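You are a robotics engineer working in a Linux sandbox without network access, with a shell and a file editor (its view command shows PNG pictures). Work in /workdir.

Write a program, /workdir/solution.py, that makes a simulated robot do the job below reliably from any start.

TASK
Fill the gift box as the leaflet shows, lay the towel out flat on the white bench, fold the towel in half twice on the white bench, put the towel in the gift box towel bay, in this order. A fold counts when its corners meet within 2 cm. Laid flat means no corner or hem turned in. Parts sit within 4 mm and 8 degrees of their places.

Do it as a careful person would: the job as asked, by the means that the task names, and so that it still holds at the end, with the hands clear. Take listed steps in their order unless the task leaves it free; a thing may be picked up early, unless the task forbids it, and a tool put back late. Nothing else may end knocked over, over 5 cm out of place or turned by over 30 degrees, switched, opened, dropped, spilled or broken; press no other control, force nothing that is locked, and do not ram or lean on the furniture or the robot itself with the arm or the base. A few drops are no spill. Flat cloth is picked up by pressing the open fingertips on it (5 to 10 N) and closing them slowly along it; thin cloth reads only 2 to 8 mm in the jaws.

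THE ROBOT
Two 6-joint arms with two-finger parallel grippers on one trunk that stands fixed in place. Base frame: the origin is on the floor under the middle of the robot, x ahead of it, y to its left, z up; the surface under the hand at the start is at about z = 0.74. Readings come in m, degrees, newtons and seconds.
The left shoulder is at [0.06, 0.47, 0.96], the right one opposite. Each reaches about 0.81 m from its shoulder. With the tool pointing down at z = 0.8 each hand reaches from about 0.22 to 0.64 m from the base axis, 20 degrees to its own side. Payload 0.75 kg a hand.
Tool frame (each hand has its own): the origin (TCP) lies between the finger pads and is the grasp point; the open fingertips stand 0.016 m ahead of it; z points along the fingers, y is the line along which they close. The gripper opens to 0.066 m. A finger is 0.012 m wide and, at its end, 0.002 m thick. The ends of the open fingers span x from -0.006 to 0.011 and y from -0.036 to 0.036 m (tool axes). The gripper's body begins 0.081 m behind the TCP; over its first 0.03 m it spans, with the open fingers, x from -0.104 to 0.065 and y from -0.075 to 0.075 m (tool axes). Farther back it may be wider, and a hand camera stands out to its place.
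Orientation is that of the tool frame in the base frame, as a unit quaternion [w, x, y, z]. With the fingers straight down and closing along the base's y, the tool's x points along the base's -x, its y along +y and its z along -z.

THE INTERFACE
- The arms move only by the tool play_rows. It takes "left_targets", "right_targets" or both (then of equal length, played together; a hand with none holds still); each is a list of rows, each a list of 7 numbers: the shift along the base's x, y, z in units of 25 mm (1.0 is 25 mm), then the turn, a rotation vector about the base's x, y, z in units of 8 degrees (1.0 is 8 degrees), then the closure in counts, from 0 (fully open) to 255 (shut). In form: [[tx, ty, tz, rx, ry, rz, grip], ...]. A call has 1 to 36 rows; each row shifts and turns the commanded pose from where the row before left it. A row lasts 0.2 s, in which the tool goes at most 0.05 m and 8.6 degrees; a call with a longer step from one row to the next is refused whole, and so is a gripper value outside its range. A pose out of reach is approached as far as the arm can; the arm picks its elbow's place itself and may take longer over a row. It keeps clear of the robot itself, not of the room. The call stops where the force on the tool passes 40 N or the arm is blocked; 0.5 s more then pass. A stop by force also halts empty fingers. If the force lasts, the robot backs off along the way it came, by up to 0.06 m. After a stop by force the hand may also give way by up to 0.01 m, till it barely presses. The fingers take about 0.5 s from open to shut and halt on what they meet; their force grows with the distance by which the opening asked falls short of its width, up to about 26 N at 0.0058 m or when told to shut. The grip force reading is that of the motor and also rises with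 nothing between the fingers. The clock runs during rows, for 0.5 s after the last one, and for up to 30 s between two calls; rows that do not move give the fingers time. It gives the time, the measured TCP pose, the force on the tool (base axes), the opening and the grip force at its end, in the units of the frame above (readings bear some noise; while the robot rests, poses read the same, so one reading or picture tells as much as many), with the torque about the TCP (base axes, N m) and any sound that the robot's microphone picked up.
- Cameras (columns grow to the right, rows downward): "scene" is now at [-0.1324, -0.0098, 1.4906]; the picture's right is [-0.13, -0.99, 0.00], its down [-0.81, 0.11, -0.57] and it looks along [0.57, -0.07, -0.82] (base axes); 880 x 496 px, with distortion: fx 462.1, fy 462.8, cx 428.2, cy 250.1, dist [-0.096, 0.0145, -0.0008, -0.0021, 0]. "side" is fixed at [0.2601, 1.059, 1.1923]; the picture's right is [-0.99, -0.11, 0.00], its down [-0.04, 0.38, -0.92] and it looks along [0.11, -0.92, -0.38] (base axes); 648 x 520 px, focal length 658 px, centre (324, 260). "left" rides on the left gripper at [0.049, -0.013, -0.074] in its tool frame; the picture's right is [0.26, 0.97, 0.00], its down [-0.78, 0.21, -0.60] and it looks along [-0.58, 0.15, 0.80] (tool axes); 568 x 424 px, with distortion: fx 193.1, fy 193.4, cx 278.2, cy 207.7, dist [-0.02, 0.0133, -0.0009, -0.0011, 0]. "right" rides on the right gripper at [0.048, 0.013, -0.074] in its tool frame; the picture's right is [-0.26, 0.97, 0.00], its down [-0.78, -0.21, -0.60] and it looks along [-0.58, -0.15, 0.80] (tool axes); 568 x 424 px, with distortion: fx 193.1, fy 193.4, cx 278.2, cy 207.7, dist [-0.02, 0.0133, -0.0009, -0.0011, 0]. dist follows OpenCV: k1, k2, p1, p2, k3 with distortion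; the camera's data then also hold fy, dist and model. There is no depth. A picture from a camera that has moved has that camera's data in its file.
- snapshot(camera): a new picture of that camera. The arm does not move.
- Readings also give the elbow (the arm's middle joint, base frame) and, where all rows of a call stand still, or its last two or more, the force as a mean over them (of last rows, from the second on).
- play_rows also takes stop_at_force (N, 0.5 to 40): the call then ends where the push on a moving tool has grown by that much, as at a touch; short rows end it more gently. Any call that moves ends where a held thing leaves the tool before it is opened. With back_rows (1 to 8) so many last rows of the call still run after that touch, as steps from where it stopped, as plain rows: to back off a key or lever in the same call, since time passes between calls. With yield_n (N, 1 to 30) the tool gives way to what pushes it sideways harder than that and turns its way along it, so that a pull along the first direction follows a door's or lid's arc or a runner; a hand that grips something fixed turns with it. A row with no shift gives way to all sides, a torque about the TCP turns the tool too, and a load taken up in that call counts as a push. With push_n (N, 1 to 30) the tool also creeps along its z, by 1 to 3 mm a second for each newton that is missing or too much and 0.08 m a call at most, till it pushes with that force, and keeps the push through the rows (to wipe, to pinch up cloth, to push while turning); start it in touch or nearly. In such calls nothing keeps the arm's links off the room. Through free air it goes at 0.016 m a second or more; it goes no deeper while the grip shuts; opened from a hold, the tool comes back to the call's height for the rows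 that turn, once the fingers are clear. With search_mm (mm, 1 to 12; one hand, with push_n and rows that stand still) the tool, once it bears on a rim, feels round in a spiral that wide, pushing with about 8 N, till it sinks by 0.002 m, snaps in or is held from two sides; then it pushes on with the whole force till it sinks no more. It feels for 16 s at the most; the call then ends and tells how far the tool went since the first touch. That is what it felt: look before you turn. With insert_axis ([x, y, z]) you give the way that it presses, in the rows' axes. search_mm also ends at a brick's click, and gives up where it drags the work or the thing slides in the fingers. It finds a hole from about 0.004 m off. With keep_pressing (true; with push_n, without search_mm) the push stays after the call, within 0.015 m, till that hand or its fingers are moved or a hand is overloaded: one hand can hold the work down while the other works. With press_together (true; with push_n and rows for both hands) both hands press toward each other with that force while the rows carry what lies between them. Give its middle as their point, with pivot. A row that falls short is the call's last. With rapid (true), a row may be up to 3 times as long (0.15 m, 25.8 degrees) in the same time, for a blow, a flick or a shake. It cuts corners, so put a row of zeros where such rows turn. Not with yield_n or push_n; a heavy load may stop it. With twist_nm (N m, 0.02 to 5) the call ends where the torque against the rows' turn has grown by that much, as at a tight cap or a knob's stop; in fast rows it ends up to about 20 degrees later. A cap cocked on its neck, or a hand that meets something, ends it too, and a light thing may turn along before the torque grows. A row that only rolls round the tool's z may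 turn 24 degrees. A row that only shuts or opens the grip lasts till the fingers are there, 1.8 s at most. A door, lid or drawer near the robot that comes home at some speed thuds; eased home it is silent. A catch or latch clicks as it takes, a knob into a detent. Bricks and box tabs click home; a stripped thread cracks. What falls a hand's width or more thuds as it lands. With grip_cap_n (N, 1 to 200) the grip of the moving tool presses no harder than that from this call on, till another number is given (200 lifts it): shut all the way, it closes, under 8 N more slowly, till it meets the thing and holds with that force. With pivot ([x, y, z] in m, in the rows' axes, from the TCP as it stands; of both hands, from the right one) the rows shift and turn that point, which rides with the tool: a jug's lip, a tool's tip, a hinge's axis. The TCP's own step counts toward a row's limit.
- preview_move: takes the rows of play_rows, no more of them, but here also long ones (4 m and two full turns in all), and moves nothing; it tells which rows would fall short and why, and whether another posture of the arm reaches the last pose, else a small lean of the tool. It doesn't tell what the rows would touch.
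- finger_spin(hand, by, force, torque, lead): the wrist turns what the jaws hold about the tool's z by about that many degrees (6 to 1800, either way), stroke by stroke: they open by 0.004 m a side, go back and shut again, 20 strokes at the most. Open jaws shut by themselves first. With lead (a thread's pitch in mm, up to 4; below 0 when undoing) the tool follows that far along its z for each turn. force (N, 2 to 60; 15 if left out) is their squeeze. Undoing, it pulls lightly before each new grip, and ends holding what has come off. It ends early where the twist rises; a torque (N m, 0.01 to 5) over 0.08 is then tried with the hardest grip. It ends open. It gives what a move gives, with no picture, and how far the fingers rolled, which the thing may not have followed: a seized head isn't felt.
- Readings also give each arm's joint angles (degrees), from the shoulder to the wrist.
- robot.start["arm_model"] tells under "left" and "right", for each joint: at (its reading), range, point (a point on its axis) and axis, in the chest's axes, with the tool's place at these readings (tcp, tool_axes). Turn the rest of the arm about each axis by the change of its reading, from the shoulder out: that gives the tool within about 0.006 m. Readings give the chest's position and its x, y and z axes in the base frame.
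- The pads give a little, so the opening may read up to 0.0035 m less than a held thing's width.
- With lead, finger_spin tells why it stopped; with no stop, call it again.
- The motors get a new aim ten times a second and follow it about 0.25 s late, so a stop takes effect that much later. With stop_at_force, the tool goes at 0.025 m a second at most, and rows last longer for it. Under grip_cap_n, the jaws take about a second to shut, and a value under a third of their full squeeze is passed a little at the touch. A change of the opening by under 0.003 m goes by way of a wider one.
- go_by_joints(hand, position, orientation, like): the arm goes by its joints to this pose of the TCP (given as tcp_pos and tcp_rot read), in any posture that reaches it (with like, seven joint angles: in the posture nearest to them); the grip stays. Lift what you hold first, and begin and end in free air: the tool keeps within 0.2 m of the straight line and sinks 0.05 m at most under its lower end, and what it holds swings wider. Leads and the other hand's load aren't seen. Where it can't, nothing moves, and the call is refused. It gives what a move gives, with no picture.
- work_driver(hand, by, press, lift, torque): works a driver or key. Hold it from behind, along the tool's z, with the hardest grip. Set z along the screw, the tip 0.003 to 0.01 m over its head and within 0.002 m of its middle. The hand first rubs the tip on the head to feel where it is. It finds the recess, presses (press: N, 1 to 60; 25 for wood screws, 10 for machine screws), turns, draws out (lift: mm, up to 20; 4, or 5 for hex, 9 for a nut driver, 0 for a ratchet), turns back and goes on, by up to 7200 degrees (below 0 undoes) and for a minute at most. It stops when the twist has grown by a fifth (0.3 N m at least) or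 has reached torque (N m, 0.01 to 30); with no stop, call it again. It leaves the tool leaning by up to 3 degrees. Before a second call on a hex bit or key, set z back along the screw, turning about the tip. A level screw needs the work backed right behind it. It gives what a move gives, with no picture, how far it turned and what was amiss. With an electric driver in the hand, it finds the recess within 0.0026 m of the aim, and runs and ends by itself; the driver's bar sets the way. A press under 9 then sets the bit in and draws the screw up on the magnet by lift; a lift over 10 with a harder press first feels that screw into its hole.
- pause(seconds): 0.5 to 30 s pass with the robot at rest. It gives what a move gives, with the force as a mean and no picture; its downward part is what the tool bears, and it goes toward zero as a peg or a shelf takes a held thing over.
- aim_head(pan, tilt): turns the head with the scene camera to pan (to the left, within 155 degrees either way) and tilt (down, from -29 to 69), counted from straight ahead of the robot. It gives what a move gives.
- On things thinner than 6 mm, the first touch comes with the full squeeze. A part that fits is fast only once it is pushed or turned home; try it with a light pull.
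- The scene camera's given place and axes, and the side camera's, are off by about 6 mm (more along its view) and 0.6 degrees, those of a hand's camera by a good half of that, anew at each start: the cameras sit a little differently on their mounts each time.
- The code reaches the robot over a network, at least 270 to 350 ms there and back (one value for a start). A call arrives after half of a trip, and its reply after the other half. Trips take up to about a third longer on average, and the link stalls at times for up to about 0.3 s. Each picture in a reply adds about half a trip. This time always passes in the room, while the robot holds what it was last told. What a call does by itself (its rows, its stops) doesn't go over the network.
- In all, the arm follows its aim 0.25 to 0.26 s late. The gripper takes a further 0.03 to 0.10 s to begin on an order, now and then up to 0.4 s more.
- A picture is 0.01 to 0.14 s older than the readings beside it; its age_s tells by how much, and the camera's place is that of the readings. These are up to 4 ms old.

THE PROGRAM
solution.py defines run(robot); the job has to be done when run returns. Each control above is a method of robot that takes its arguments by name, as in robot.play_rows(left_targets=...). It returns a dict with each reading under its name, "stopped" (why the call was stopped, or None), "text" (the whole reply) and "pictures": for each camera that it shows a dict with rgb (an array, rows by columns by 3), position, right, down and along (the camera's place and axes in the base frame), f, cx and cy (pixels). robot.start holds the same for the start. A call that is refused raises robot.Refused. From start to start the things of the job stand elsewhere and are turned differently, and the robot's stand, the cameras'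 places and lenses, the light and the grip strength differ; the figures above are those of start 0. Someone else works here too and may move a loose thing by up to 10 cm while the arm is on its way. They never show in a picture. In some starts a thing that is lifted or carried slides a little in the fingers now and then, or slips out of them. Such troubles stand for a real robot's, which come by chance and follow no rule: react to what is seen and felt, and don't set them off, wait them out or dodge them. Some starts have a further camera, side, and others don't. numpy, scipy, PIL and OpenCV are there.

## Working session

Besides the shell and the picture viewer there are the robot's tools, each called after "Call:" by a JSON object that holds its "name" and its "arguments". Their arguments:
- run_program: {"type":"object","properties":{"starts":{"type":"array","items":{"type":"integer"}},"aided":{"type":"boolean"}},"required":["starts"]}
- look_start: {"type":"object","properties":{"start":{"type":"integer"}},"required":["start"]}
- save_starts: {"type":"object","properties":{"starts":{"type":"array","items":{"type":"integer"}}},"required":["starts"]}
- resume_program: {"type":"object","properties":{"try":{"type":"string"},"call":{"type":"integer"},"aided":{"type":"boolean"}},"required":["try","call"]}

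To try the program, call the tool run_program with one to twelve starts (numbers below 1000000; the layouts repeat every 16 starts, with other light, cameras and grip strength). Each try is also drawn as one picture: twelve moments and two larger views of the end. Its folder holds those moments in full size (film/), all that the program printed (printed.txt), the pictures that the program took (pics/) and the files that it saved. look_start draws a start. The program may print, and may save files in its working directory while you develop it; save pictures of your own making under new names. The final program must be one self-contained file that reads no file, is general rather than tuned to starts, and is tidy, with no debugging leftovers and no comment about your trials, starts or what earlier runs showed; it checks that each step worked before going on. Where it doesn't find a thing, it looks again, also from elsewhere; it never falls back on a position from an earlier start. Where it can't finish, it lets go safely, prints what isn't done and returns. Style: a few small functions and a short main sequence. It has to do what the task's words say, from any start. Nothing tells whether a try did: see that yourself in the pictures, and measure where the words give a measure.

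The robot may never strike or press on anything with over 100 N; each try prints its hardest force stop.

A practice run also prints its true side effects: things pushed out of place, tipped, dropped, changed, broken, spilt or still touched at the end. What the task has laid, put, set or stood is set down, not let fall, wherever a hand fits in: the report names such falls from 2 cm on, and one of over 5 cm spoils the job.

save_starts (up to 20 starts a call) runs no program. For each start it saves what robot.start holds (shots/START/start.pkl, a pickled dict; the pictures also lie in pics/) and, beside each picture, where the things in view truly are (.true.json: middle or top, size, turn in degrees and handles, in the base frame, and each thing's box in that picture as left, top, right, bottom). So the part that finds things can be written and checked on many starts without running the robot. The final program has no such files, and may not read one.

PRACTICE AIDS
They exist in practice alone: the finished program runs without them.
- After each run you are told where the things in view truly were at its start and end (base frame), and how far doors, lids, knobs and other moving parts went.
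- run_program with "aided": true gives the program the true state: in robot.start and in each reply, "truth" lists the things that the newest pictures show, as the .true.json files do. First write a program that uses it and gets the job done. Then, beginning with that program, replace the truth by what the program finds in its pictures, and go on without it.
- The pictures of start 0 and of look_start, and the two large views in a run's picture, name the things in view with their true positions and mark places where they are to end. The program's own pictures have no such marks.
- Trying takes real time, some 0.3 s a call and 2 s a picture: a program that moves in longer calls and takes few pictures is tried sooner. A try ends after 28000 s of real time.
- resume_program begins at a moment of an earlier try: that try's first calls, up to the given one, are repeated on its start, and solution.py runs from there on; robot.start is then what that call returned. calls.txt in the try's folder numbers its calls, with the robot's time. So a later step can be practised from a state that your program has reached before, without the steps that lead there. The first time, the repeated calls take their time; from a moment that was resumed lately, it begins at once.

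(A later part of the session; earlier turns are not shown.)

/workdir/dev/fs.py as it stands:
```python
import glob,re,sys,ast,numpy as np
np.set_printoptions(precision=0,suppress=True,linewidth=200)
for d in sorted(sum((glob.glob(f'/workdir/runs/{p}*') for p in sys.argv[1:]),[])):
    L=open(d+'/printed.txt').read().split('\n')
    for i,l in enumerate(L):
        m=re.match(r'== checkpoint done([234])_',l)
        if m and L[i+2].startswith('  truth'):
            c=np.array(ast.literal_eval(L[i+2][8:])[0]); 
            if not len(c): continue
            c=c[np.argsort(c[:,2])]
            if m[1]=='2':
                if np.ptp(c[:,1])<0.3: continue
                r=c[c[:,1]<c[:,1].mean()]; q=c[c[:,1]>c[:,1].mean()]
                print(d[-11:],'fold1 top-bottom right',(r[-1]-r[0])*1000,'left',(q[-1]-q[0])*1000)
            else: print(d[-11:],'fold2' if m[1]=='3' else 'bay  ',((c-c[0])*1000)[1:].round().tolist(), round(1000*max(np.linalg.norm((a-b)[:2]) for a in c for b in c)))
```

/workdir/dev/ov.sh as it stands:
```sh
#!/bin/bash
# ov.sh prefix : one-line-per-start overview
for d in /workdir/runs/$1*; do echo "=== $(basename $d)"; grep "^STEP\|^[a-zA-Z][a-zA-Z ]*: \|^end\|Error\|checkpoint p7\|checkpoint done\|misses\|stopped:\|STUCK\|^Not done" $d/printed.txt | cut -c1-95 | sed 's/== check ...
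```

Call:
{"name": "run_program", "arguments": {"starts": [32,36,37,39,40,41], "aided": true}}

```text
start 32: the program ran to its end; ended at 786 s after 422 calls; force stops 0; side effects: none; picture: runs/071_start32/film.png
truly, at the start (base frame, m): gift box middle [0.45, -0.369, 0.758], turned -173.0 degrees; shampoo bottle middle [0.556, 0.012, 0.781], turned -158.0 degrees; body wash bottle middle [0.474, -0.049, 0.781], turned 112.0 degrees; lotion bottle middle [0.564, -0.171, 0.781], turned 162.0 degrees; bath oil bottle middle [0.348, 0.114, 0.781], turned 98.0 degrees; bath salt jar middle [0.326, -0.02, 0.766], turned -52.0 degrees; hand cream jar middle [0.459, -0.162, 0.763], turned -168.0 degrees; candle tin middle [0.445, 0.122, 0.761], turned -161.0 degrees; towel middle [0.457, 0.279, 0.773], its own corners [[0.359, 0.289, 0.747], [0.447, 0.339, 0.747], [0.6, 0.235, 0.757], [0.488, 0.351, 0.798]], 23% lying open; white bench top [0.59, -0.08, 0.74], turned -90.0 degrees; gift box towel bay top [0.519, -0.36, 0.744], turned -173.0 degrees; towel tray middle [0.476, 0.334, 0.751], turned -75.0 degrees
truly, at the end (base frame, m): gift box middle [0.446, -0.37, 0.758], turned -172.0 degrees; shampoo bottle middle [0.331, -0.48, 0.785], turned -150.0 degrees; body wash bottle middle [0.323, -0.42, 0.785], turned 41.0 degrees; lotion bottle middle [0.314, -0.357, 0.785], turned -161.0 degrees; bath oil bottle middle [0.305, -0.295, 0.785], turned 45.0 degrees; bath salt jar middle [0.396, -0.463, 0.77], turned -114.0 degrees; hand cream jar middle [0.386, -0.38, 0.767], turned 170.0 degrees; candle tin middle [0.373, -0.295, 0.765], turned 177.0 degrees; towel middle [0.522, -0.364, 0.756], its own corners [[0.589, -0.463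, 0.761], [0.597, -0.443, 0.763], [0.596, -0.466, 0.747], [0.59, -0.474, 0.754]], 27% lying open; white bench top [0.59, -0.08, 0.74], turned -90.0 degrees; gift box towel bay top [0.515, -0.36, 0.744], turned -172.0 degrees; grey lead middle [0.384, -0.905, 0.743]

start 36: the program ran to its end; ended at 985 s after 513 calls; force stops 0; side effects: gift tray was pushed out of place; gift towel is still touched; picture: runs/071_start36/film.png
truly, at the start (base frame, m): gift box middle [0.553, -0.26, 0.758], turned -20.0 degrees; shampoo bottle middle [0.459, 0.028, 0.781], turned 99.0 degrees; body wash bottle middle [0.449, -0.036, 0.781], turned 112.0 degrees; lotion bottle middle [0.584, 0.088, 0.781], turned 153.0 degrees; bath oil bottle middle [0.399, 0.147, 0.781], turned 121.0 degrees; bath salt jar middle [0.608, -0.005, 0.766], turned -63.0 degrees; hand cream jar middle [0.529, 0.016, 0.763], turned -85.0 degrees; candle tin middle [0.337, 0.011, 0.761], turned 165.0 degrees; towel middle [0.506, 0.329, 0.772], its own corners [[0.407, 0.342, 0.747], [0.498, 0.388, 0.747], [0.643, 0.267, 0.757], [0.53, 0.383, 0.771]], 24% lying open; white bench top [0.64, -0.03, 0.74], turned -90.0 degrees; gift box towel bay top [0.488, -0.236, 0.744], turned -20.0 degrees; towel tray middle [0.495, 0.35, 0.751], turned -102.0 degrees
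truly, at the end (base frame, m): gift box middle [0.55, -0.258, 0.758], turned -20.0 degrees; shampoo bottle middle [0.704, -0.215, 0.785], turned 49.0 degrees; body wash bottle middle [0.685, -0.273, 0.785], turned 81.0 degrees; lotion bottle middle [0.662, -0.333, 0.785], turned 103.0 degrees; bath oil bottle middle [0.642, -0.39, 0.785], turned 71.0 degrees; bath salt jar middle [0.637, -0.2, 0.77], turned -63.0 degrees; hand cream jar middle [0.608, -0.279, 0.767], turned -146.0 degrees; candle tin middle [0.58, -0.359, 0.765], turned 115.0 degrees; towel middle [0.383, 0.059, 1.237], its own corners [[0.39, -0.019, 1.109], [0.333, 0.074, 1.005], [0.44, 0.164, 1.256], [0.381, 0.04, 1.389]], 11% lying open; white bench top [0.64, -0.03, 0.74], turned -90.0 degrees; gift box towel bay top [0.484, -0.234, 0.744], turned -20.0 degrees

start 37: the program ran to its end; ended at 1044 s after 552 calls; force stops 0; side effects: gift tray was pushed out of place; gift towel is still touched; picture: runs/071_start37/film.png
truly, at the start (base frame, m): gift box middle [0.491, -0.3, 0.758], turned 21.0 degrees; shampoo bottle middle [0.418, 0.005, 0.781], turned 144.0 degrees; body wash bottle middle [0.616, 0.056, 0.781], turned 147.0 degrees; lotion bottle middle [0.551, -0.005, 0.781], turned 95.0 degrees; bath oil bottle middle [0.272, 0.232, 0.781], turned -179.0 degrees; bath salt jar middle [0.324, 0.124, 0.766], turned -22.0 degrees; hand cream jar middle [0.348, 0.018, 0.763], turned -163.0 degrees; candle tin middle [0.447, 0.201, 0.761], turned -114.0 degrees; towel middle [0.455, 0.38, 0.77], its own corners [[0.334, 0.454, 0.746], [0.45, 0.44, 0.748], [0.588, 0.319, 0.747], [0.495, 0.45, 0.747]], 25% lying open; white bench top [0.59, 0.02, 0.74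], turned -90.0 degrees; gift box towel bay top [0.425, -0.325, 0.744], turned 21.0 degrees; towel tray middle [0.507, 0.41, 0.751], turned -83.0 degrees
truly, at the end (base frame, m): gift box middle [0.485, -0.302, 0.758], turned 21.0 degrees; shampoo bottle middle [0.573, -0.167, 0.785], turned 126.0 degrees; body wash bottle middle [0.595, -0.225, 0.785], turned 143.0 degrees; lotion bottle middle [0.618, -0.283, 0.785], turned 77.0 degrees; bath oil bottle middle [0.639, -0.341, 0.785], turned 112.0 degrees; bath salt jar middle [0.512, -0.2, 0.77], turned -41.0 degrees; hand cream jar middle [0.542, -0.28, 0.767], turned 157.0 degrees; candle tin middle [0.574, -0.36, 0.765], turned 169.0 degrees; towel middle [0.413, 0.057, 1.158], its own corners [[0.391, 0.02, 1.107], [0.413, 0.064, 1.111], [0.397, 0.082, 1.13], [0.422, 0.051, 1.159]], 11% lying open; white bench top [0.59, 0.02, 0.74], turned -90.0 degrees; gift box towel bay top [0.42, -0.327, 0.744], turned 21.0 degrees

start 39: the program ran to its end; ended at 954 s after 477 calls; force stops 0; side effects: none; picture: runs/071_start39/film.png
truly, at the start (base frame, m): gift box middle [0.417, -0.258, 0.758], turned -89.0 degrees; shampoo bottle middle [0.692, 0.227, 0.781], turned -11.0 degrees; body wash bottle middle [0.585, -0.052, 0.781], turned 15.0 degrees; lotion bottle middle [0.589, 0.198, 0.781], turned -67.0 degrees; bath oil bottle middle [0.472, 0.002, 0.781], turned -172.0 degrees; bath salt jar middle [0.345, 0.062, 0.766], turned 147.0 degrees; hand cream jar middle [0.321, -0.041, 0.763], turned -58.0 degrees; candle tin middle [0.572, 0.045, 0.761], turned 19.0 degrees; towel middle [0.454, 0.43, 0.771], its own corners [[0.357, 0.443, 0.747], [0.449, 0.488, 0.747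], [0.589, 0.38, 0.769], [0.468, 0.495, 0.765]], 24% lying open; white bench top [0.59, 0.07, 0.74], turned -90.0 degrees; gift box towel bay top [0.416, -0.188, 0.744], turned -89.0 degrees; towel tray middle [0.453, 0.45, 0.751], turned -75.0 degrees
truly, at the end (base frame, m): gift box middle [0.419, -0.259, 0.758], turned -90.0 degrees; shampoo bottle middle [0.514, -0.388, 0.785], turned -109.0 degrees; body wash bottle middle [0.451, -0.388, 0.785], turned 6.0 degrees; lotion bottle middle [0.389, -0.389, 0.785], turned -157.0 degrees; bath oil bottle middle [0.327, -0.389, 0.785], turned 156.0 degrees; bath salt jar middle [0.505, -0.319, 0.77], turned 134.0 degrees; hand cream jar middle [0.418, -0.319, 0.767], turned -47.0 degrees; candle tin middle [0.335, -0.322, 0.765], turned 48.0 degrees; towel middle [0.417, -0.178, 0.756], its own corners [[0.525, -0.125, 0.761], [0.509, -0.116, 0.764], [0.518, -0.107, 0.748], [0.527, -0.115, 0.757]], 27% lying open; white bench top [0.59, 0.07, 0.74], turned -90.0 degrees; gift box towel bay top [0.419, -0.189, 0.744], turned -90.0 degrees; grey lead middle [0.384, -0.755, 0.743]; towel tray middle [0.456, 0.465, 0.751], turned -75.0 degrees; grey plug middle [0.523, -0.709, 0.746], turned -90.0 degrees; grey plug middle [0.523, -0.801, 0.746], turned -90.0 degrees; green plug middle [0.525, -0.863, 0.746], turned -90.0 degrees

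start 40: the program ran to its end; ended at 1026 s after 530 calls; force stops 0; side effects: gift tray was pushed out of place; picture: runs/071_start40/film.png
truly, at the start (base frame, m): gift box middle [0.471, -0.405, 0.758], turned -18.0 degrees; shampoo bottle middle [0.504, 0.006, 0.781], turned 71.0 degrees; body wash bottle middle [0.489, -0.159, 0.781], turned -155.0 degrees; lotion bottle middle [0.58, -0.132, 0.781], turned 100.0 degrees; bath oil bottle middle [0.404, -0.119, 0.781], turned 5.0 degrees; bath salt jar middle [0.319, 0.187, 0.766], turned 63.0 degrees; hand cream jar middle [0.305, -0.06, 0.763], turned 127.0 degrees; candle tin middle [0.416, -0.052, 0.761], turned -54.0 degrees; towel middle [0.458, 0.329, 0.772], its own corners [[0.348, 0.345, 0.766], [0.446, 0.388, 0.747], [0.598, 0.289, 0.743], [0.462, 0.405, 0.752]], 23% lying open; white bench top [0.59, -0.03, 0.74], turned -90.0 degrees; gift box towel bay top [0.405, -0.384, 0.744], turned -18.0 degrees
truly, at the end (base frame, m): gift box middle [0.474, -0.405, 0.758], turned -18.0 degrees; shampoo bottle middle [0.627, -0.355, 0.785], turned 35.0 degrees; body wash bottle middle [0.606, -0.416, 0.785], turned -172.0 degrees; lotion bottle middle [0.589, -0.475, 0.785], turned 83.0 degrees; bath oil bottle middle [0.57, -0.534, 0.785], turned -23.0 degrees; bath salt jar middle [0.56, -0.343, 0.77], turned 5.0 degrees; hand cream jar middle [0.531, -0.425, 0.767], turned 69.0 degrees; candle tin middle [0.508, -0.505, 0.765], turned -112.0 degrees; towel middle [0.373, 0.065, 0.751], its own corners [[0.419, -0.05, 0.749], [0.424, -0.038, 0.743], [0.396, -0.04, 0.764], [0.416, -0.055, 0.755]], 26% lying open; white bench top [0.59, -0.03, 0.74], turned -90.0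 degrees; gift box towel bay top [0.407, -0.384, 0.744], turned -18.0 degrees; grey lead middle [0.384, -0.855, 0.743]; grey plug middle [0.522, -0.809, 0.746], turned -90.0 degrees

start 41: the program ran to its end; ended at 983 s after 514 calls; force stops 0; side effects: none; picture: runs/071_start41/film.png
truly, at the start (base frame, m): gift box middle [0.467, -0.27, 0.758], turned -119.0 degrees; shampoo bottle middle [0.295, 0.027, 0.781], turned -104.0 degrees; body wash bottle middle [0.3, 0.241, 0.781], turned 76.0 degrees; lotion bottle middle [0.556, 0.029, 0.781], turned -103.0 degrees; bath oil bottle middle [0.413, 0.022, 0.781], turned -29.0 degrees; bath salt jar middle [0.295, 0.111, 0.766], turned 17.0 degrees; hand cream jar middle [0.558, 0.133, 0.763], turned -76.0 degrees; candle tin middle [0.576, 0.259, 0.761], turned -45.0 degrees; towel middle [0.456, 0.431, 0.771], its own corners [[0.358, 0.442, 0.747], [0.448, 0.488, 0.747], [0.594, 0.372, 0.743], [0.477, 0.492, 0.761]], 23% lying open; white bench top [0.59, 0.07, 0.74], turned -90.0 degrees; gift box towel bay top [0.501, -0.209, 0.744], turned -119.0 degrees; towel tray middle [0.423, 0.477, 0.751], turned -71.0 degrees
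truly, at the end (base frame, m): gift box middle [0.465, -0.27, 0.758], turned -119.0 degrees; shampoo bottle middle [0.484, -0.43, 0.785], turned -172.0 degrees; body wash bottle middle [0.429, -0.399, 0.785], turned 4.0 degrees; lotion bottle middle [0.376, -0.37, 0.785], turned -160.0 degrees; bath oil bottle middle [0.32, -0.338, 0.785], turned -67.0 degrees; bath salt jar middle [0.508, -0.366, 0.77], turned -21.0 degrees; hand cream jar middle [0.435, -0.324, 0.767], turned -124.0 degrees; candle tin middle [0.36, -0.283, 0.765], turned -113.0 degrees; towel middle [0.49, -0.217, 0.756], its own corners [[0.606, -0.197, 0.761], [0.602, -0.191, 0.766], [0.601, -0.193, 0.749], [0.611, -0.203, 0.755]], 26% lying open; white bench top [0.59, 0.07, 0.74], turned -90.0 degrees; gift box towel bay top [0.499, -0.209, 0.744], turned -119.0 degrees; grey lead middle [0.384, -0.755, 0.743]; towel tray middle [0.433, 0.478, 0.751], turned -71.0 degrees; grey plug middle [0.522, -0.709, 0.746], turned -90.0 degrees; grey plug middle [0.522, -0.801, 0.746], turned -90.0 degrees; green plug middle [0.525, -0.863, 0.746], turned -90.0 degrees
```

```bash
cd /workdir && bash dev/ov.sh 071 ; python3 dev/fs.py 071
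```

```text
=== 071_start32
p7 real=687|done0_266 real=693|spread|done1_360 real=1806|fold_lengthwise| misses [1, 3] |done2_380 real=1971|fold_across| misses [3] |done3_395 real=2122|stow|done4_412 real=2368|end t=784.5 real=2406|
=== 071_start36
p7 real=781|done0_299 real=786|spread| STUCK|done1_378 real=1792|fold_lengthwise| misses [4, 8] | misses [5, 2] |done2_405 real=2024|fold_across| misses [2] |done3_420 real=2164|spread| if _tm.time() - s.t0 > CAP: raise TimeoutError('cap')|TimeoutError: cap|end t=985.0 real=3018|
=== 071_start37
pack part: the hand cream jar is not where it was seen|p7 real=912|done0_348 real=919|spread|spread towel: a pose is out of the left arm's reach|done0_431 real=1729|spread| STUCK|spread towel: two opposite corners of the towel could not be found|done0_528 real=2760|spread| if _tm.time() - s.t0 > CAP: raise TimeoutError('cap')|TimeoutError: cap|end t=1043.8 real=3002|
=== 071_start39
p7 real=873|done0_327 real=882|spread|done1_408 real=2030|fold_lengthwise| misses [5, 6] | misses [3, 3] |done2_435 real=2285|fold_across| misses [0] |done3_450 real=2424|stow|done4_467 real=2595|end t=952.2 real=2638|
=== 071_start40
p7 real=802|done0_311 real=808|spread|done1_388 real=1600|fold_lengthwise| misses [-1, 3] |done2_408 real=1769|fold_across| misses [-2] |done3_423 real=1946|stow|done4_440 real=2165|spread|done1_496 real=2776|fold_lengthwise| misses [-4, -2] |done2_516 real=2904|fold_across| misses [-1] | if _tm.time() - s.t0 > CAP: raise TimeoutError('cap')|TimeoutError: cap|end t=1025.7 real=3001|
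=== 071_start41
pack part: the hand cream jar is not where it was seen|p7 real=921|done0_347 real=928|spread|done1_437 real=1929|fold_lengthwise| misses [6, 8] | misses [2, 9] | misses [1, 8] |done2_471 real=2237|fold_across| misses [-1] |done3_487 real=2404|stow|done4_504 real=2579|end t=981.2 real=2619|
071_start32 fold1 top-bottom right [-4. -5. 17.] left [-1.  1.  5.]
071_start32 fold2 [[0.0, -4.0, 6.0], [3.0, -3.0, 12.0], [4.0, 13.0, 17.0]] 17
071_start32 bay   [[-6.0, -8.0, 7.0], [-7.0, 3.0, 14.0], [1.0, 23.0, 16.0]] 32
071_start36 fold1 top-bottom right [-8.  2. 22.] left [-3. -3.  7.]
071_start36 fold2 [[0.0, -1.0, 10.0], [2.0, -2.0, 16.0], [7.0, 10.0, 18.0]] 13
071_start39 fold1 top-bottom right [-4. -3. 19.] left [-6. -2.  6.]
071_start39 fold2 [[-1.0, -3.0, 11.0], [-9.0, -10.0, 12.0], [-4.0, 1.0, 18.0]] 13
071_start39 bay   [[9.0, -8.0, 9.0], [7.0, -18.0, 13.0], [-9.0, -9.0, 16.0]] 19
071_start40 fold1 top-bottom right [-3. -3. 16.] left [0. 0. 7.]
071_start40 fold2 [[1.0, -4.0, 8.0], [6.0, -7.0, 14.0], [7.0, 5.0, 19.0]] 12
071_start40 bay   [[-3.0, -15.0, 5.0], [5.0, -16.0, 11.0], [21.0, -1.0, 16.0]] 28
071_start40 fold1 top-bottom right [ -2. -14.   8.] left [ 22. -11.   7.]
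071_start41 fold1 top-bottom right [-8. -7. 15.] left [ 3. -4.  7.]
071_start41 fold2 [[-4.0, -6.0, 7.0], [-1.0, -5.0, 13.0], [-4.0, 0.0, 19.0]] 7
071_start41 bay   [[10.0, -10.0, 6.0], [5.0, -4.0, 12.0], [1.0, 2.0, 17.0]] 15
```

```bash
cd /workdir && cat src/60_cloth.py src/75_fold.py
```

```text
# ---------------------------------------------------------------- handling cloth

SCOOPS = {  # by layers: how far the fingertips start inside and outside a hem, their least and most tilt, and the push
    1: (0.022, 0.007, 13, 13, 6), 2: (0.027, 0.009, 20, 25, 6), 4: (0.053, 0.009, 10, 42, 9)}
HELD = {1: (0.00125, 0.00125), 2: (0.0033, 0.0031), 4: (0.0082, 0.0074)}  # by layers: the least gap when taken, and later
RISE = 0.0035  # a layer's thickness under a pressing fingertip
EXCESS = ((-0.013, 0.018), (-0.02, 0.025), (-0.025, 0.03))  # by folds: how far a side may be off its length
INSET = 0.025  # a single hem is held this far from its corner


def fingertips_at(xy, heading, lean, z=BENCH):
    return with_fingertips(at(xy, z), tool(heading, lean))


def least_lean(arm, places, margin=2.0):
    """The least lean with which the fingertips reach all these (place, heading); None if there is none."""
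    for lean in range(0, 43, 3):
        poses = [fingertips_at(xy, heading, lean, BENCH + z) for xy, heading in places for z in (0, 0.07)]
        if all(arm.reaches(pose, margin) for pose in poses):
            return lean
    return None


def depth_in(mask):
    """For each place of the plan, how far it lies inside the mask."""
    return cv2.distanceTransform(mask.astype(np.uint8), cv2.DIST_L2, 5) * Plan.CELL


def lowest_tip_height(pose, gap):
    """How far the lowest corner of the fingertips is above the bench."""
    return pose.place(list(itertools.product((-0.002, 0.008), (-gap / 2, gap / 2), [FINGERTIP])))[:, 2].min() - BENCH


def press(robot, ways, closures, force):
    """Takes the hands along their ways and the fingers through the closures while the fingertips press down."""
    stopped = robot.call("play_rows", push_n=force, **{
        arm.hand + "_targets": rows_through(way + way[-1:] * len(closures), closures) for arm, way in ways.items()})
    for arm in ways:
        arm.closure, arm.aim = closure_for(arm.gap) if stopped else closures[-1], None
    return not stopped


def touch_down(robot, poses, height=0.0):
    """Lowers the open fingertips at these poses till they bear on what lies there, about `height` over the bench."""
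    poses = {arm: shifted(pose, (height + 0.006 - lowest_tip_height(pose, arm.gap)) * UP) for arm, pose in poses.items()}
    robot.move({arm: [shifted(pose, 0.008 * UP), pose] for arm, pose in poses.items()}, speed=0.04, may_stop=True)
    for _ in range(4):
        before = {arm: arm.pose.origin[2] for arm in poses}
        press(robot, {arm: [arm.pose] for arm in poses}, [max(arm.closure for arm in poses)] * 4, 8)
        print("  touch", [(round(1000 * lowest_tip_height(arm.pose, arm.gap), 1), arm.force[2]) for arm in poses])  # DEBUG
        if all(before[arm] - arm.pose.origin[2] < 0.0005 or arm.force[2] > 9 for arm in poses):
            return


def shut_pressing(robot, ways, gaps, force):
    """Takes the pressing fingers through these gaps, a pose for each; after a stop they press anew and go on."""
    first = 0
    for _ in range(4):
        if press(robot, {arm: way[first:] for arm, way in ways.items()}, [*map(closure_for, gaps[first:]), 255, 255], force):
            return
        first = np.argmin(np.abs(gaps - min(arm.gap for arm in ways)))
        press(robot, {arm: [arm.pose] for arm in ways}, [closure_for(gaps[first])] * 4, 6)


def pinch(robot, arm, pose, height):
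    """Presses the open fingertips on the cloth at this pose and closes them slowly along it."""
    touch_down(robot, {arm: pose}, height)
    shut_pressing(robot, {arm: [arm.pose] * 12}, np.linspace(arm.gap, 0, 12), 8)


def scoop_gaps(layers):
    span = sum(SCOOPS[layers][:2])
    return np.linspace(span, 0, int(span / 0.0035) + 1)


def scoop_way(arm, hem, inward, layers, height=0.0):
    """The tool's poses while the fingers shut from astride a hem: the inner tip stays, the outer keeps on the bench."""
    (inside, _, least, most, _), gaps = SCOOPS[layers], scoop_gaps(layers)
    tilts = np.clip(np.degrees(np.arcsin(layers * RISE / np.maximum(gaps, layers * RISE))), least, most)
    heading = arm.azimuth(hem) + wrap(bearing(inward) + 90 - arm.azimuth(hem), 180)
    for margin, more, lean in itertools.product((8 if layers > 2 else 1.5, 1.5), (0, 6, -6, 12), range(0, 37, 3)):
        way = []
        for gap, tilt in zip(gaps, tilts):
            rise = max(gap * math.sin(math.radians(tilt + more)), 0.0018 * layers + 0.001)
            axes = turned((tilt + more) * np.cross(inward, UP)) @ tool(heading, max(lean - (tilt - tilts[0]) / 2, 0))
            way.append(with_fingertips(at(hem + inward * (inside - gap / 2), BENCH + height + rise / 2), axes))
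        if arm.reaches(way[0], margin) and arm.reaches(way[-1], 1.5):
            print("  lean", lean, more, arm.solve(way[0]).round(), arm.solve(way[-1]).round()) if layers > 2 else 0  # DEBUG
            return way
    raise Trouble(f"the towel lies out of the {arm.hand} arm's reach")


def scoop(robot, hems, layers):
    """Takes hems, given as (point, inward): one fingertip pins the cloth, the other slides under its edge."""
    ways = {arm: scoop_way(arm, *hem, layers) for arm, hem in hems.items()}
    touch_down(robot, {arm: way[0] for arm, way in ways.items()})
    shut_pressing(robot, ways, scoop_gaps(layers), SCOOPS[layers][-1])
    robot.move({arm: [shifted(arm.pose, 0.022 * UP)] for arm in hems}, speed=0.06, may_stop=True)
    print("  scoop", [(arm.hand, arm.gap) for arm in hems])  # DEBUG
    return all(arm.closure == 255 and arm.gap > HELD[layers][0] for arm in hems)


def holds_cloth(arm, layers=1):
    return arm.closure == 255 and arm.gap > HELD[layers][1]


def towel_evidence(view, hidden=False):
    """For each pixel: 1 where it shows the towel, -1 where it doesn't, 0 where something is in the way."""
    like = view.likeness(TOWEL_COLOUR)
    return (2 * like - 1) * ~(view.robot_mask & (like < 0.5) | hidden)


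def fit_corner(view, guess, reach, hidden=False, swivel=18):
    """The towel's corner near the guess, a frame whose x and y run along its hems; and how fully its tip shows."""
    evidence, radius, found = towel_evidence(view, hidden), reach + 0.04, []
    steps = np.arange(-radius, radius, 0.001)
    grid = np.stack(np.meshgrid(steps, steps, [0], indexing="ij"), -1)[:, :, 0]
    away = np.linalg.norm(grid, axis=2)
    for turn in range(-swivel, swivel + 1, 3):
        frame = Frame(guess.origin, rot("z", turn) @ guess.axes)
        seen = view.sample(evidence, view.project(frame.place(grid))) * (away < radius)
        score = seen[::-1, ::-1].cumsum(0).cumsum(1)[::-1, ::-1] - 200 * away - 1e6 * (away > reach) - 0.03 * turn ** 2
        row, column = np.unravel_index(np.argmax(score), score.shape)
        tip = seen[row + 3:row + 20, column + 3:column + 20]
        found.append((score.max(), Frame(frame.place(grid[row, column]), frame.axes),
                      np.maximum(tip, 0).sum() / max(np.abs(tip).sum(), 60)))
    return max(found, key=lambda f: f[0])[1:]


def corner_frame(place, along, across, layers=1):
    """A corner on the bench; its x is `along` one hem, its y is the level normal on the side of `across`."""
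    x = unit(at(along, 0))
    y = np.cross(UP, x) * np.sign(np.cross(UP, x)[:2] @ across[:2])
    return Frame(at(place, BENCH + layers * LAYER * 0.7), np.array([x, y, UP]).T)


def grooves(view, z):
    """The part of the plan where a dark line shows on the level z, as along a hem that lies on cloth."""
    shade = cv2.GaussianBlur(Plan.of(view, np.log(np.maximum(view.colours[..., 1], 0.02)), z), (0, 0), 0.6)
    return cv2.morphologyEx(shade, cv2.MORPH_BLACKHAT, disc(3)) > 0.1


def fit_towel(view, folds, floor=0.0, hidden=False):
    """The corners of the towel, taken to be folded so many times; how fully each shows, by how much each side is
    too long, and the area that is not smooth cloth within them or is cloth outside of them.

    The corners' frames have x along its length and come in the order far left, far right, near right, near left."""
    layers, size = 2 ** folds, np.array([TOWEL_LENGTH / (1 + (folds > 1)), TOWEL_WIDTH / (1 + (folds > 0))])
    plan = Plan.of(view, towel_evidence(view, hidden), BENCH + floor + layers * LAYER)
    middle, _ = fit_rectangle(plan, size / 2)
    axes, fits = rot("z", wrap(middle.heading + 90, 180) - 90), []
    for a, b in ((-1, 1), (1, 1), (1, -1), (-1, -1)):
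        guess = corner_frame(middle.origin + axes @ at(size * (a, b) / 2, 0), -a * axes[:, 0], -b * axes[:, 1], layers)
        fits.append(fit_corner(view, shifted(guess, floor * UP), 0.025, hidden))
    corners, fills = zip(*fits)
    places = np.array([corner.origin for corner in corners])
    inside = Plan.area(places)
    astray = ((plan < 0) & (depth_in(inside) > 0.012) | (plan > 0) & grown(inside, 30) & ~grown(inside, 6)
              | (plan > 0) & grooves(view, BENCH + floor + layers * LAYER) & (depth_in(inside) > 0.024)).sum()
    excess = np.linalg.norm(places - np.roll(places, -1, 0), axis=1) - np.tile(size, 2)
    print("  corners", places[:, :2].round(3).tolist(), [round(float(f), 2) for f in fills], astray, (excess * 1000).round())  # DEBUG
    print("  truth", robot_truth())  # DEBUG
    return corners, fills, excess, astray * Plan.CELL ** 2


def towel_corners(view, folds, floor=0.0, hidden=False):
    """The corners of the towel if it lies as a smooth rectangle, folded so many times; else None."""
    (corners, fills, excess, astray), (least, most) = fit_towel(view, folds, floor, hidden), EXCESS[folds]
    return corners if min(fills) > 0.75 and astray <= 0.0001 and least <= excess.min() and excess.max() <= most else None


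def see_corner(robot, arm, guess, layers=1):
    """Finds a corner anew with this hand's camera. A thick stack's outline tells little of its direction."""
    reach = 0.03
    corner, fill = fit_corner(robot.look(arm.hand), guess, reach, swivel=18 if layers < 4 else 0)
    print("  corner", arm.hand, ((corner.origin - guess.origin) * 1000).round(), round(float(fill), 2), robot.controls.near(corner.origin))  # DEBUG
    if fill < 0.5 or length(corner.origin - guess.origin) > reach - 0.002:
        raise Trouble("a corner of the towel is not where it was seen")
    return corner


def take_hems(robot, corners, inset, layers):
    """Has each arm scoop the hem that runs along its corner's x, `inset` from that corner."""
    def hems():
        return {arm: (corner.place([inset, 0, 0]), corner.axes[:, 1]) for arm, corner in corners.items()}

    for _ in range(3):
        hover = {arm: scoop_way(arm, *hem, layers, 0.034 + 0.003 * layers)[0] for arm, hem in hems().items()}
        level = np.clip(max(arm.pose.origin[2] for arm in corners), BENCH + 0.1, BENCH + 0.18)
        robot.move({arm: [reaching(arm, at(pose.origin, level), pose.axes), pose] for arm, pose in hover.items()},
                   settle=1, gap=sum(SCOOPS[layers][:2]))
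        corners = {arm: see_corner(robot, arm, corner, layers) for arm, corner in corners.items()}
        if scoop(robot, hems(), layers):
            return corners
        robot.move({arm: [shifted(arm.pose, -0.014 * UP)] for arm in corners}, speed=0.06, may_stop=True)
        slip_out(robot, {arm: -inward for arm, (_, inward) in hems().items()})
    raise Trouble("the fingers keep missing the towel's hem")


def check_hold(arms, layers=1):
    if not all(holds_cloth(arm, layers) for arm in arms):
        raise Trouble("the towel slipped out of the fingers")


def let_go(robot, ways, gap=0.032):
    """Opens upright fingers, and takes the hands up and a little along the way that each hem falls."""
    robot.grip(ways, gap, rows=2)
    robot.move({arm: [reaching(arm, fingertips(arm) + out * way + up * UP, arm.pose.axes) for out, up in ((0.008, 0.012), (0.01, 0.05))]
                for arm, way in ways.items()}, speed=0.06, may_stop=True)


def slip_out(robot, ways):
    """Opens tilted fingers off the hem that lies on the lower one, and draws them out steeply so as not to drag it along."""
    robot.move({arm: [shifted(arm.pose, -0.012 * np.sign(arm.pose.axes[:, 1] @ way) * arm.pose.axes[:, 1])]
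                for arm, way in ways.items()}, speed=0.03, gap=0.038, may_stop=True)
    robot.move({arm: [reaching(arm, fingertips(arm) + 0.035 * way + 0.08 * UP, arm.pose.axes)] for arm, way in ways.items()},
               speed=0.15, may_stop=True)


# ---------------------------------------------------------------- folding the towel and stowing it

TRAIL = 0.8  # a lifted and drawn towel reaches this share of its length from the fingers
STUB = {1: 0.014, 2: 0.02}  # by layers: a released hem falls so far beyond the fingertips
ASIDE = {1: (-0.002, -0.006, 0), 2: (0.003, 0.003, 0)}  # by layers: makes up for the outer layer's longer way round the folds
STACK_INSET = 0.056 # the folded towel is held this far from its corner
BAY_PATH = (  # along the bay, height, and how much of the towel lies
    (-0.095, 0.3, 0), (-0.112, 0.188, 0), (-0.052, 0.163, 0.3), (0.018, 0.1, 0.5), (0.063, 0.045, 0.7), (0.054, 0.018, 1))


def swapped(corner):
    return Frame(corner.origin, corner.axes[:, [1, 0, 2]])


def lower_hem(robot, arm, way, stretch):
    """How far the lower layer's hem lies beyond the fingertips, judged over a stretch on the camera's side."""
    view, steps = robot.look(arm.hand), np.arange(-0.02, 0.06, 0.0005)
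    beside = np.cross(UP, way) * np.sign(np.cross(UP, way) @ arm.pose.axes[:, 0])
    points = at(fingertips(arm), BENCH + LAYER) + steps[:, None, None] * way + np.arange(0.007, stretch, 0.001)[:, None] * beside
    return steps[np.argmax(view.sample(towel_evidence(view), view.project(points)).sum(1).cumsum())]


def fold_over(robot, starts, goals, inset, layers, pull):
    """Folds the towel so that the corner at each arm's start comes onto the corner at its goal.

    Their frames have x along the hem and y toward the fold. The towel is first drawn back by `pull`."""
    starts = take_hems(robot, starts, inset, layers)
    way = unit(sum(at(goals[arm].origin - starts[arm].origin, 0) for arm in starts))
    span = np.mean([length(goals[arm].origin - starts[arm].origin) for arm in starts])
    axes = {arm: tool(bearing(way) + 90 * np.sign(wrap(bearing(-arm.pose.axes[:, 0]) - bearing(way)))) for arm in starts}
    leads, top, low = dict.fromkeys(starts, 0.004 * layers), span / 2 - 0.018, 0.005 + 2 * layers * LAYER

    def go(steps, speed):
        robot.move({arm: [reaching(arm, at(goal.place([inset, 0, 0]) + ASIDE[layers] + (leads[arm] * (height > low) - back) * way, BENCH + height),
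                                   axes[arm]) for back, height in steps] for arm, goal in goals.items()}, speed=speed, settle=1)
        check_hold(starts, layers)

    goals = {arm: shifted(goal, -pull * way) for arm, goal in goals.items()}
    go([(0.9 * span - pull, 0.3 * span), (TRAIL * span, 0.4 * span)], 0.1)
    for tolerance in (0.0048, 0.007, 0.01, 0.013):
        view = robot.look("scene")
        goals = {arm: fit_corner(view, goal, 0.05)[0] for arm, goal in goals.items()}
        if layers == 1:
            goals = {arm: see_corner(robot, arm, goal) for arm, goal in goals.items()}
        print("  goal", [robot.controls.near(goal.origin) for goal in goals.values()])  # DEBUG
        go([(span / 2, top), (top - 0.004, top), (0.036, 0.048 + layers * LAYER), (0.015, low), (0.004, low)], 0.07)
        misses = {arm: lower_hem(robot, arm, way, min(inset - 0.005, 0.04)) - STUB[layers] for arm in starts}
        print("  misses", [round(1000 * m) for m in misses.values()], [fingertips(arm) for arm in starts], robot_truth())  # DEBUG
        if max(map(abs, misses.values())) < tolerance:
            break
        go([(0.04, 0.05), (span / 2, top), (TRAIL * span, 0.4 * span)], 0.1)
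        leads = {arm: leads[arm] + 0.6 * misses[arm] for arm in starts}
    else:
        raise Trouble("the towel's hems do not come to meet")
    let_go(robot, dict.fromkeys(starts, way))
    print([pairs(tw(robot, arm.hand)) for arm in starts][-1])  # DEBUG


def fold_lengthwise(robot, bench, corners):
    """With both hands, lays the near long hem on the far one."""
    far_left, far_right, near_right, near_left = corners
    crease = np.mean([corner.origin[0] for corner in corners])
    fold_over(robot, {robot.left: near_left, robot.right: near_right}, {robot.left: far_left, robot.right: far_right},
              INSET, 1, max(crease - max(bench.front + 0.03, 0.31), 0.01))


def fold_across(robot, bench, corners):
    """With the left hand, lays the strip's left end on its right end."""
    far_left, far_right, _, _ = corners
    fold_over(robot, {robot.left: swapped(far_left)}, {robot.left: swapped(far_right)}, 0.05, 2,
              max(towel_site(bench, -0.1)[1] + 0.08 - far_right.origin[1], 0.015))


def way_into_bay(arm, bench, hem, grip_side):
    """The direction and the poses of the best way to trail the folded towel into its bay, held `hem` off its middle.

    The layers keep their places best when the tool leans as it did when it took them."""
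    obstacles, options = Obstacles(bench.heights(towel=False)), []
    for sign, first, last in itertools.product((1, -1), range(45, -1, -9), range(36, -10, -9)):
        way = sign * bench.box.axes[:, 1]
        upright = tool(bearing(-way) + grip_side)
        poses = [reaching(arm, bench.box.place(BAY_MIDDLE) + along * way + height * UP + share * hem * upright[:, 0],
                          turned((first + share ** 2 * (last - first)) * np.cross(-way, UP)) @ upright)
                 for along, height, share in BAY_PATH]
        room = min(obstacles.room(pose.place(gripper_points(arm.hand, 0.024))) for pose in poses[-2:])
        if room and all(arm.reaches(pose) and arm.bend(pose) > 8 for pose in poses):
            askew = sum(length(poses[k].axes[:, 2] - unit(-UP - slope * way)) for k, slope in ((1, 1.0), (-1, 0.55)))
            options.append((2 * askew + (1.5, 0.5, 0, 0)[room - 1] + abs(arm.solve(poses[-1])[5]) / 400, way, poses))
    if not options:
        raise Trouble("the right hand has no way into the towel bay")
    print("  ways", [(round(o[0], 2), o[1][:2].round(1).tolist(), o[2][1].axes[:, 2].round(2).tolist(), o[2][-1].axes[:, 2].round(2).tolist()) for o in sorted(options, key=lambda o: o[0])[:2]])  # DEBUG
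    return min(options, key=lambda option: option[0])[1:]


def stow_towel(robot, bench, corners):
    """With the right hand, takes the folded towel by its open end and trails it into the bay."""
    arm, inset = robot.right, STACK_INSET
    far_left, far_right, near_right, _ = (corner.origin for corner in corners)
    corner = corner_frame(far_right, near_right - far_right, far_left - far_right, 4)
    corner = take_hems(robot, {arm: corner}, inset, 4)[arm]
    inward, heading = corner.axes[:, 1], bearing(-arm.pose.axes[:, 0])
    grip_side = 90 * np.sign(wrap(heading - bearing(inward)))
    hem = (inset - 0.018 - TOWEL_WIDTH / 4) * np.sign(corner.axes[:, 0] @ arm.pose.axes[:, 0])
    print("RES", arm.gap, ((tw(robot, "right") - fingertips(arm)) @ arm.pose.axes * 1000).round().tolist())  # DEBUG
    robot.move({arm: [reaching(arm, fingertips(arm) + ahead * inward + height * UP, tool(bearing(inward) + grip_side))
                      for ahead, height in ((0.02, 0.09), (0.03, 0.29))]}, speed=0.1)
    check_hold([arm], 4)
    way, poses = way_into_bay(arm, bench, hem, grip_side)
    robot.move({arm: poses[:1]}, speed=0.1, settle=3)
    check_hold([arm], 4)
    print("RES", arm.gap, ((tw(robot) - fingertips(arm)) @ arm.pose.axes * 1000).round().tolist())  # DEBUG
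    robot.move({arm: poses[1:]}, speed=0.07, settle=1)
    check_hold([arm], 4)
    print("RES", (bench.box.local(tw(robot, "right")) * 1000).round().tolist(), box_corners(robot, bench))  # DEBUG
    slip_out(robot, {arm: way})
    print("RES", (bench.box.local(tw(robot, "right")) * 1000).round().tolist(), box_corners(robot, bench))  # DEBUG


def towel_in_bay(bench):
    """Whether the last look over the bench shows the towel, neatly folded, inside the bay's walls."""
    view, (a, b) = bench.view, BOX_HALF
    rim = [(-a, -b), (DIVIDER[1], -b), (DIVIDER[1], b), (-a, b)]
    walls = [bench.box.place([(*end, z) for end in ends for z in (0.02, BOX_HEIGHT)]) for ends in zip(rim, np.roll(rim, 1, 0))]
    hidden = view.covered_by(*walls, *bench.hulls()) & (view.likeness(TOWEL_COLOUR) < 0.5)
    corners = towel_corners(view, 2, BOX_FLOOR, hidden)
    return bool(corners) and all(np.all(np.abs(bench.box.local(corner.origin) - BAY_MIDDLE)[:2] < (0.103, b + 0.012))
                                 for corner in corners)
```

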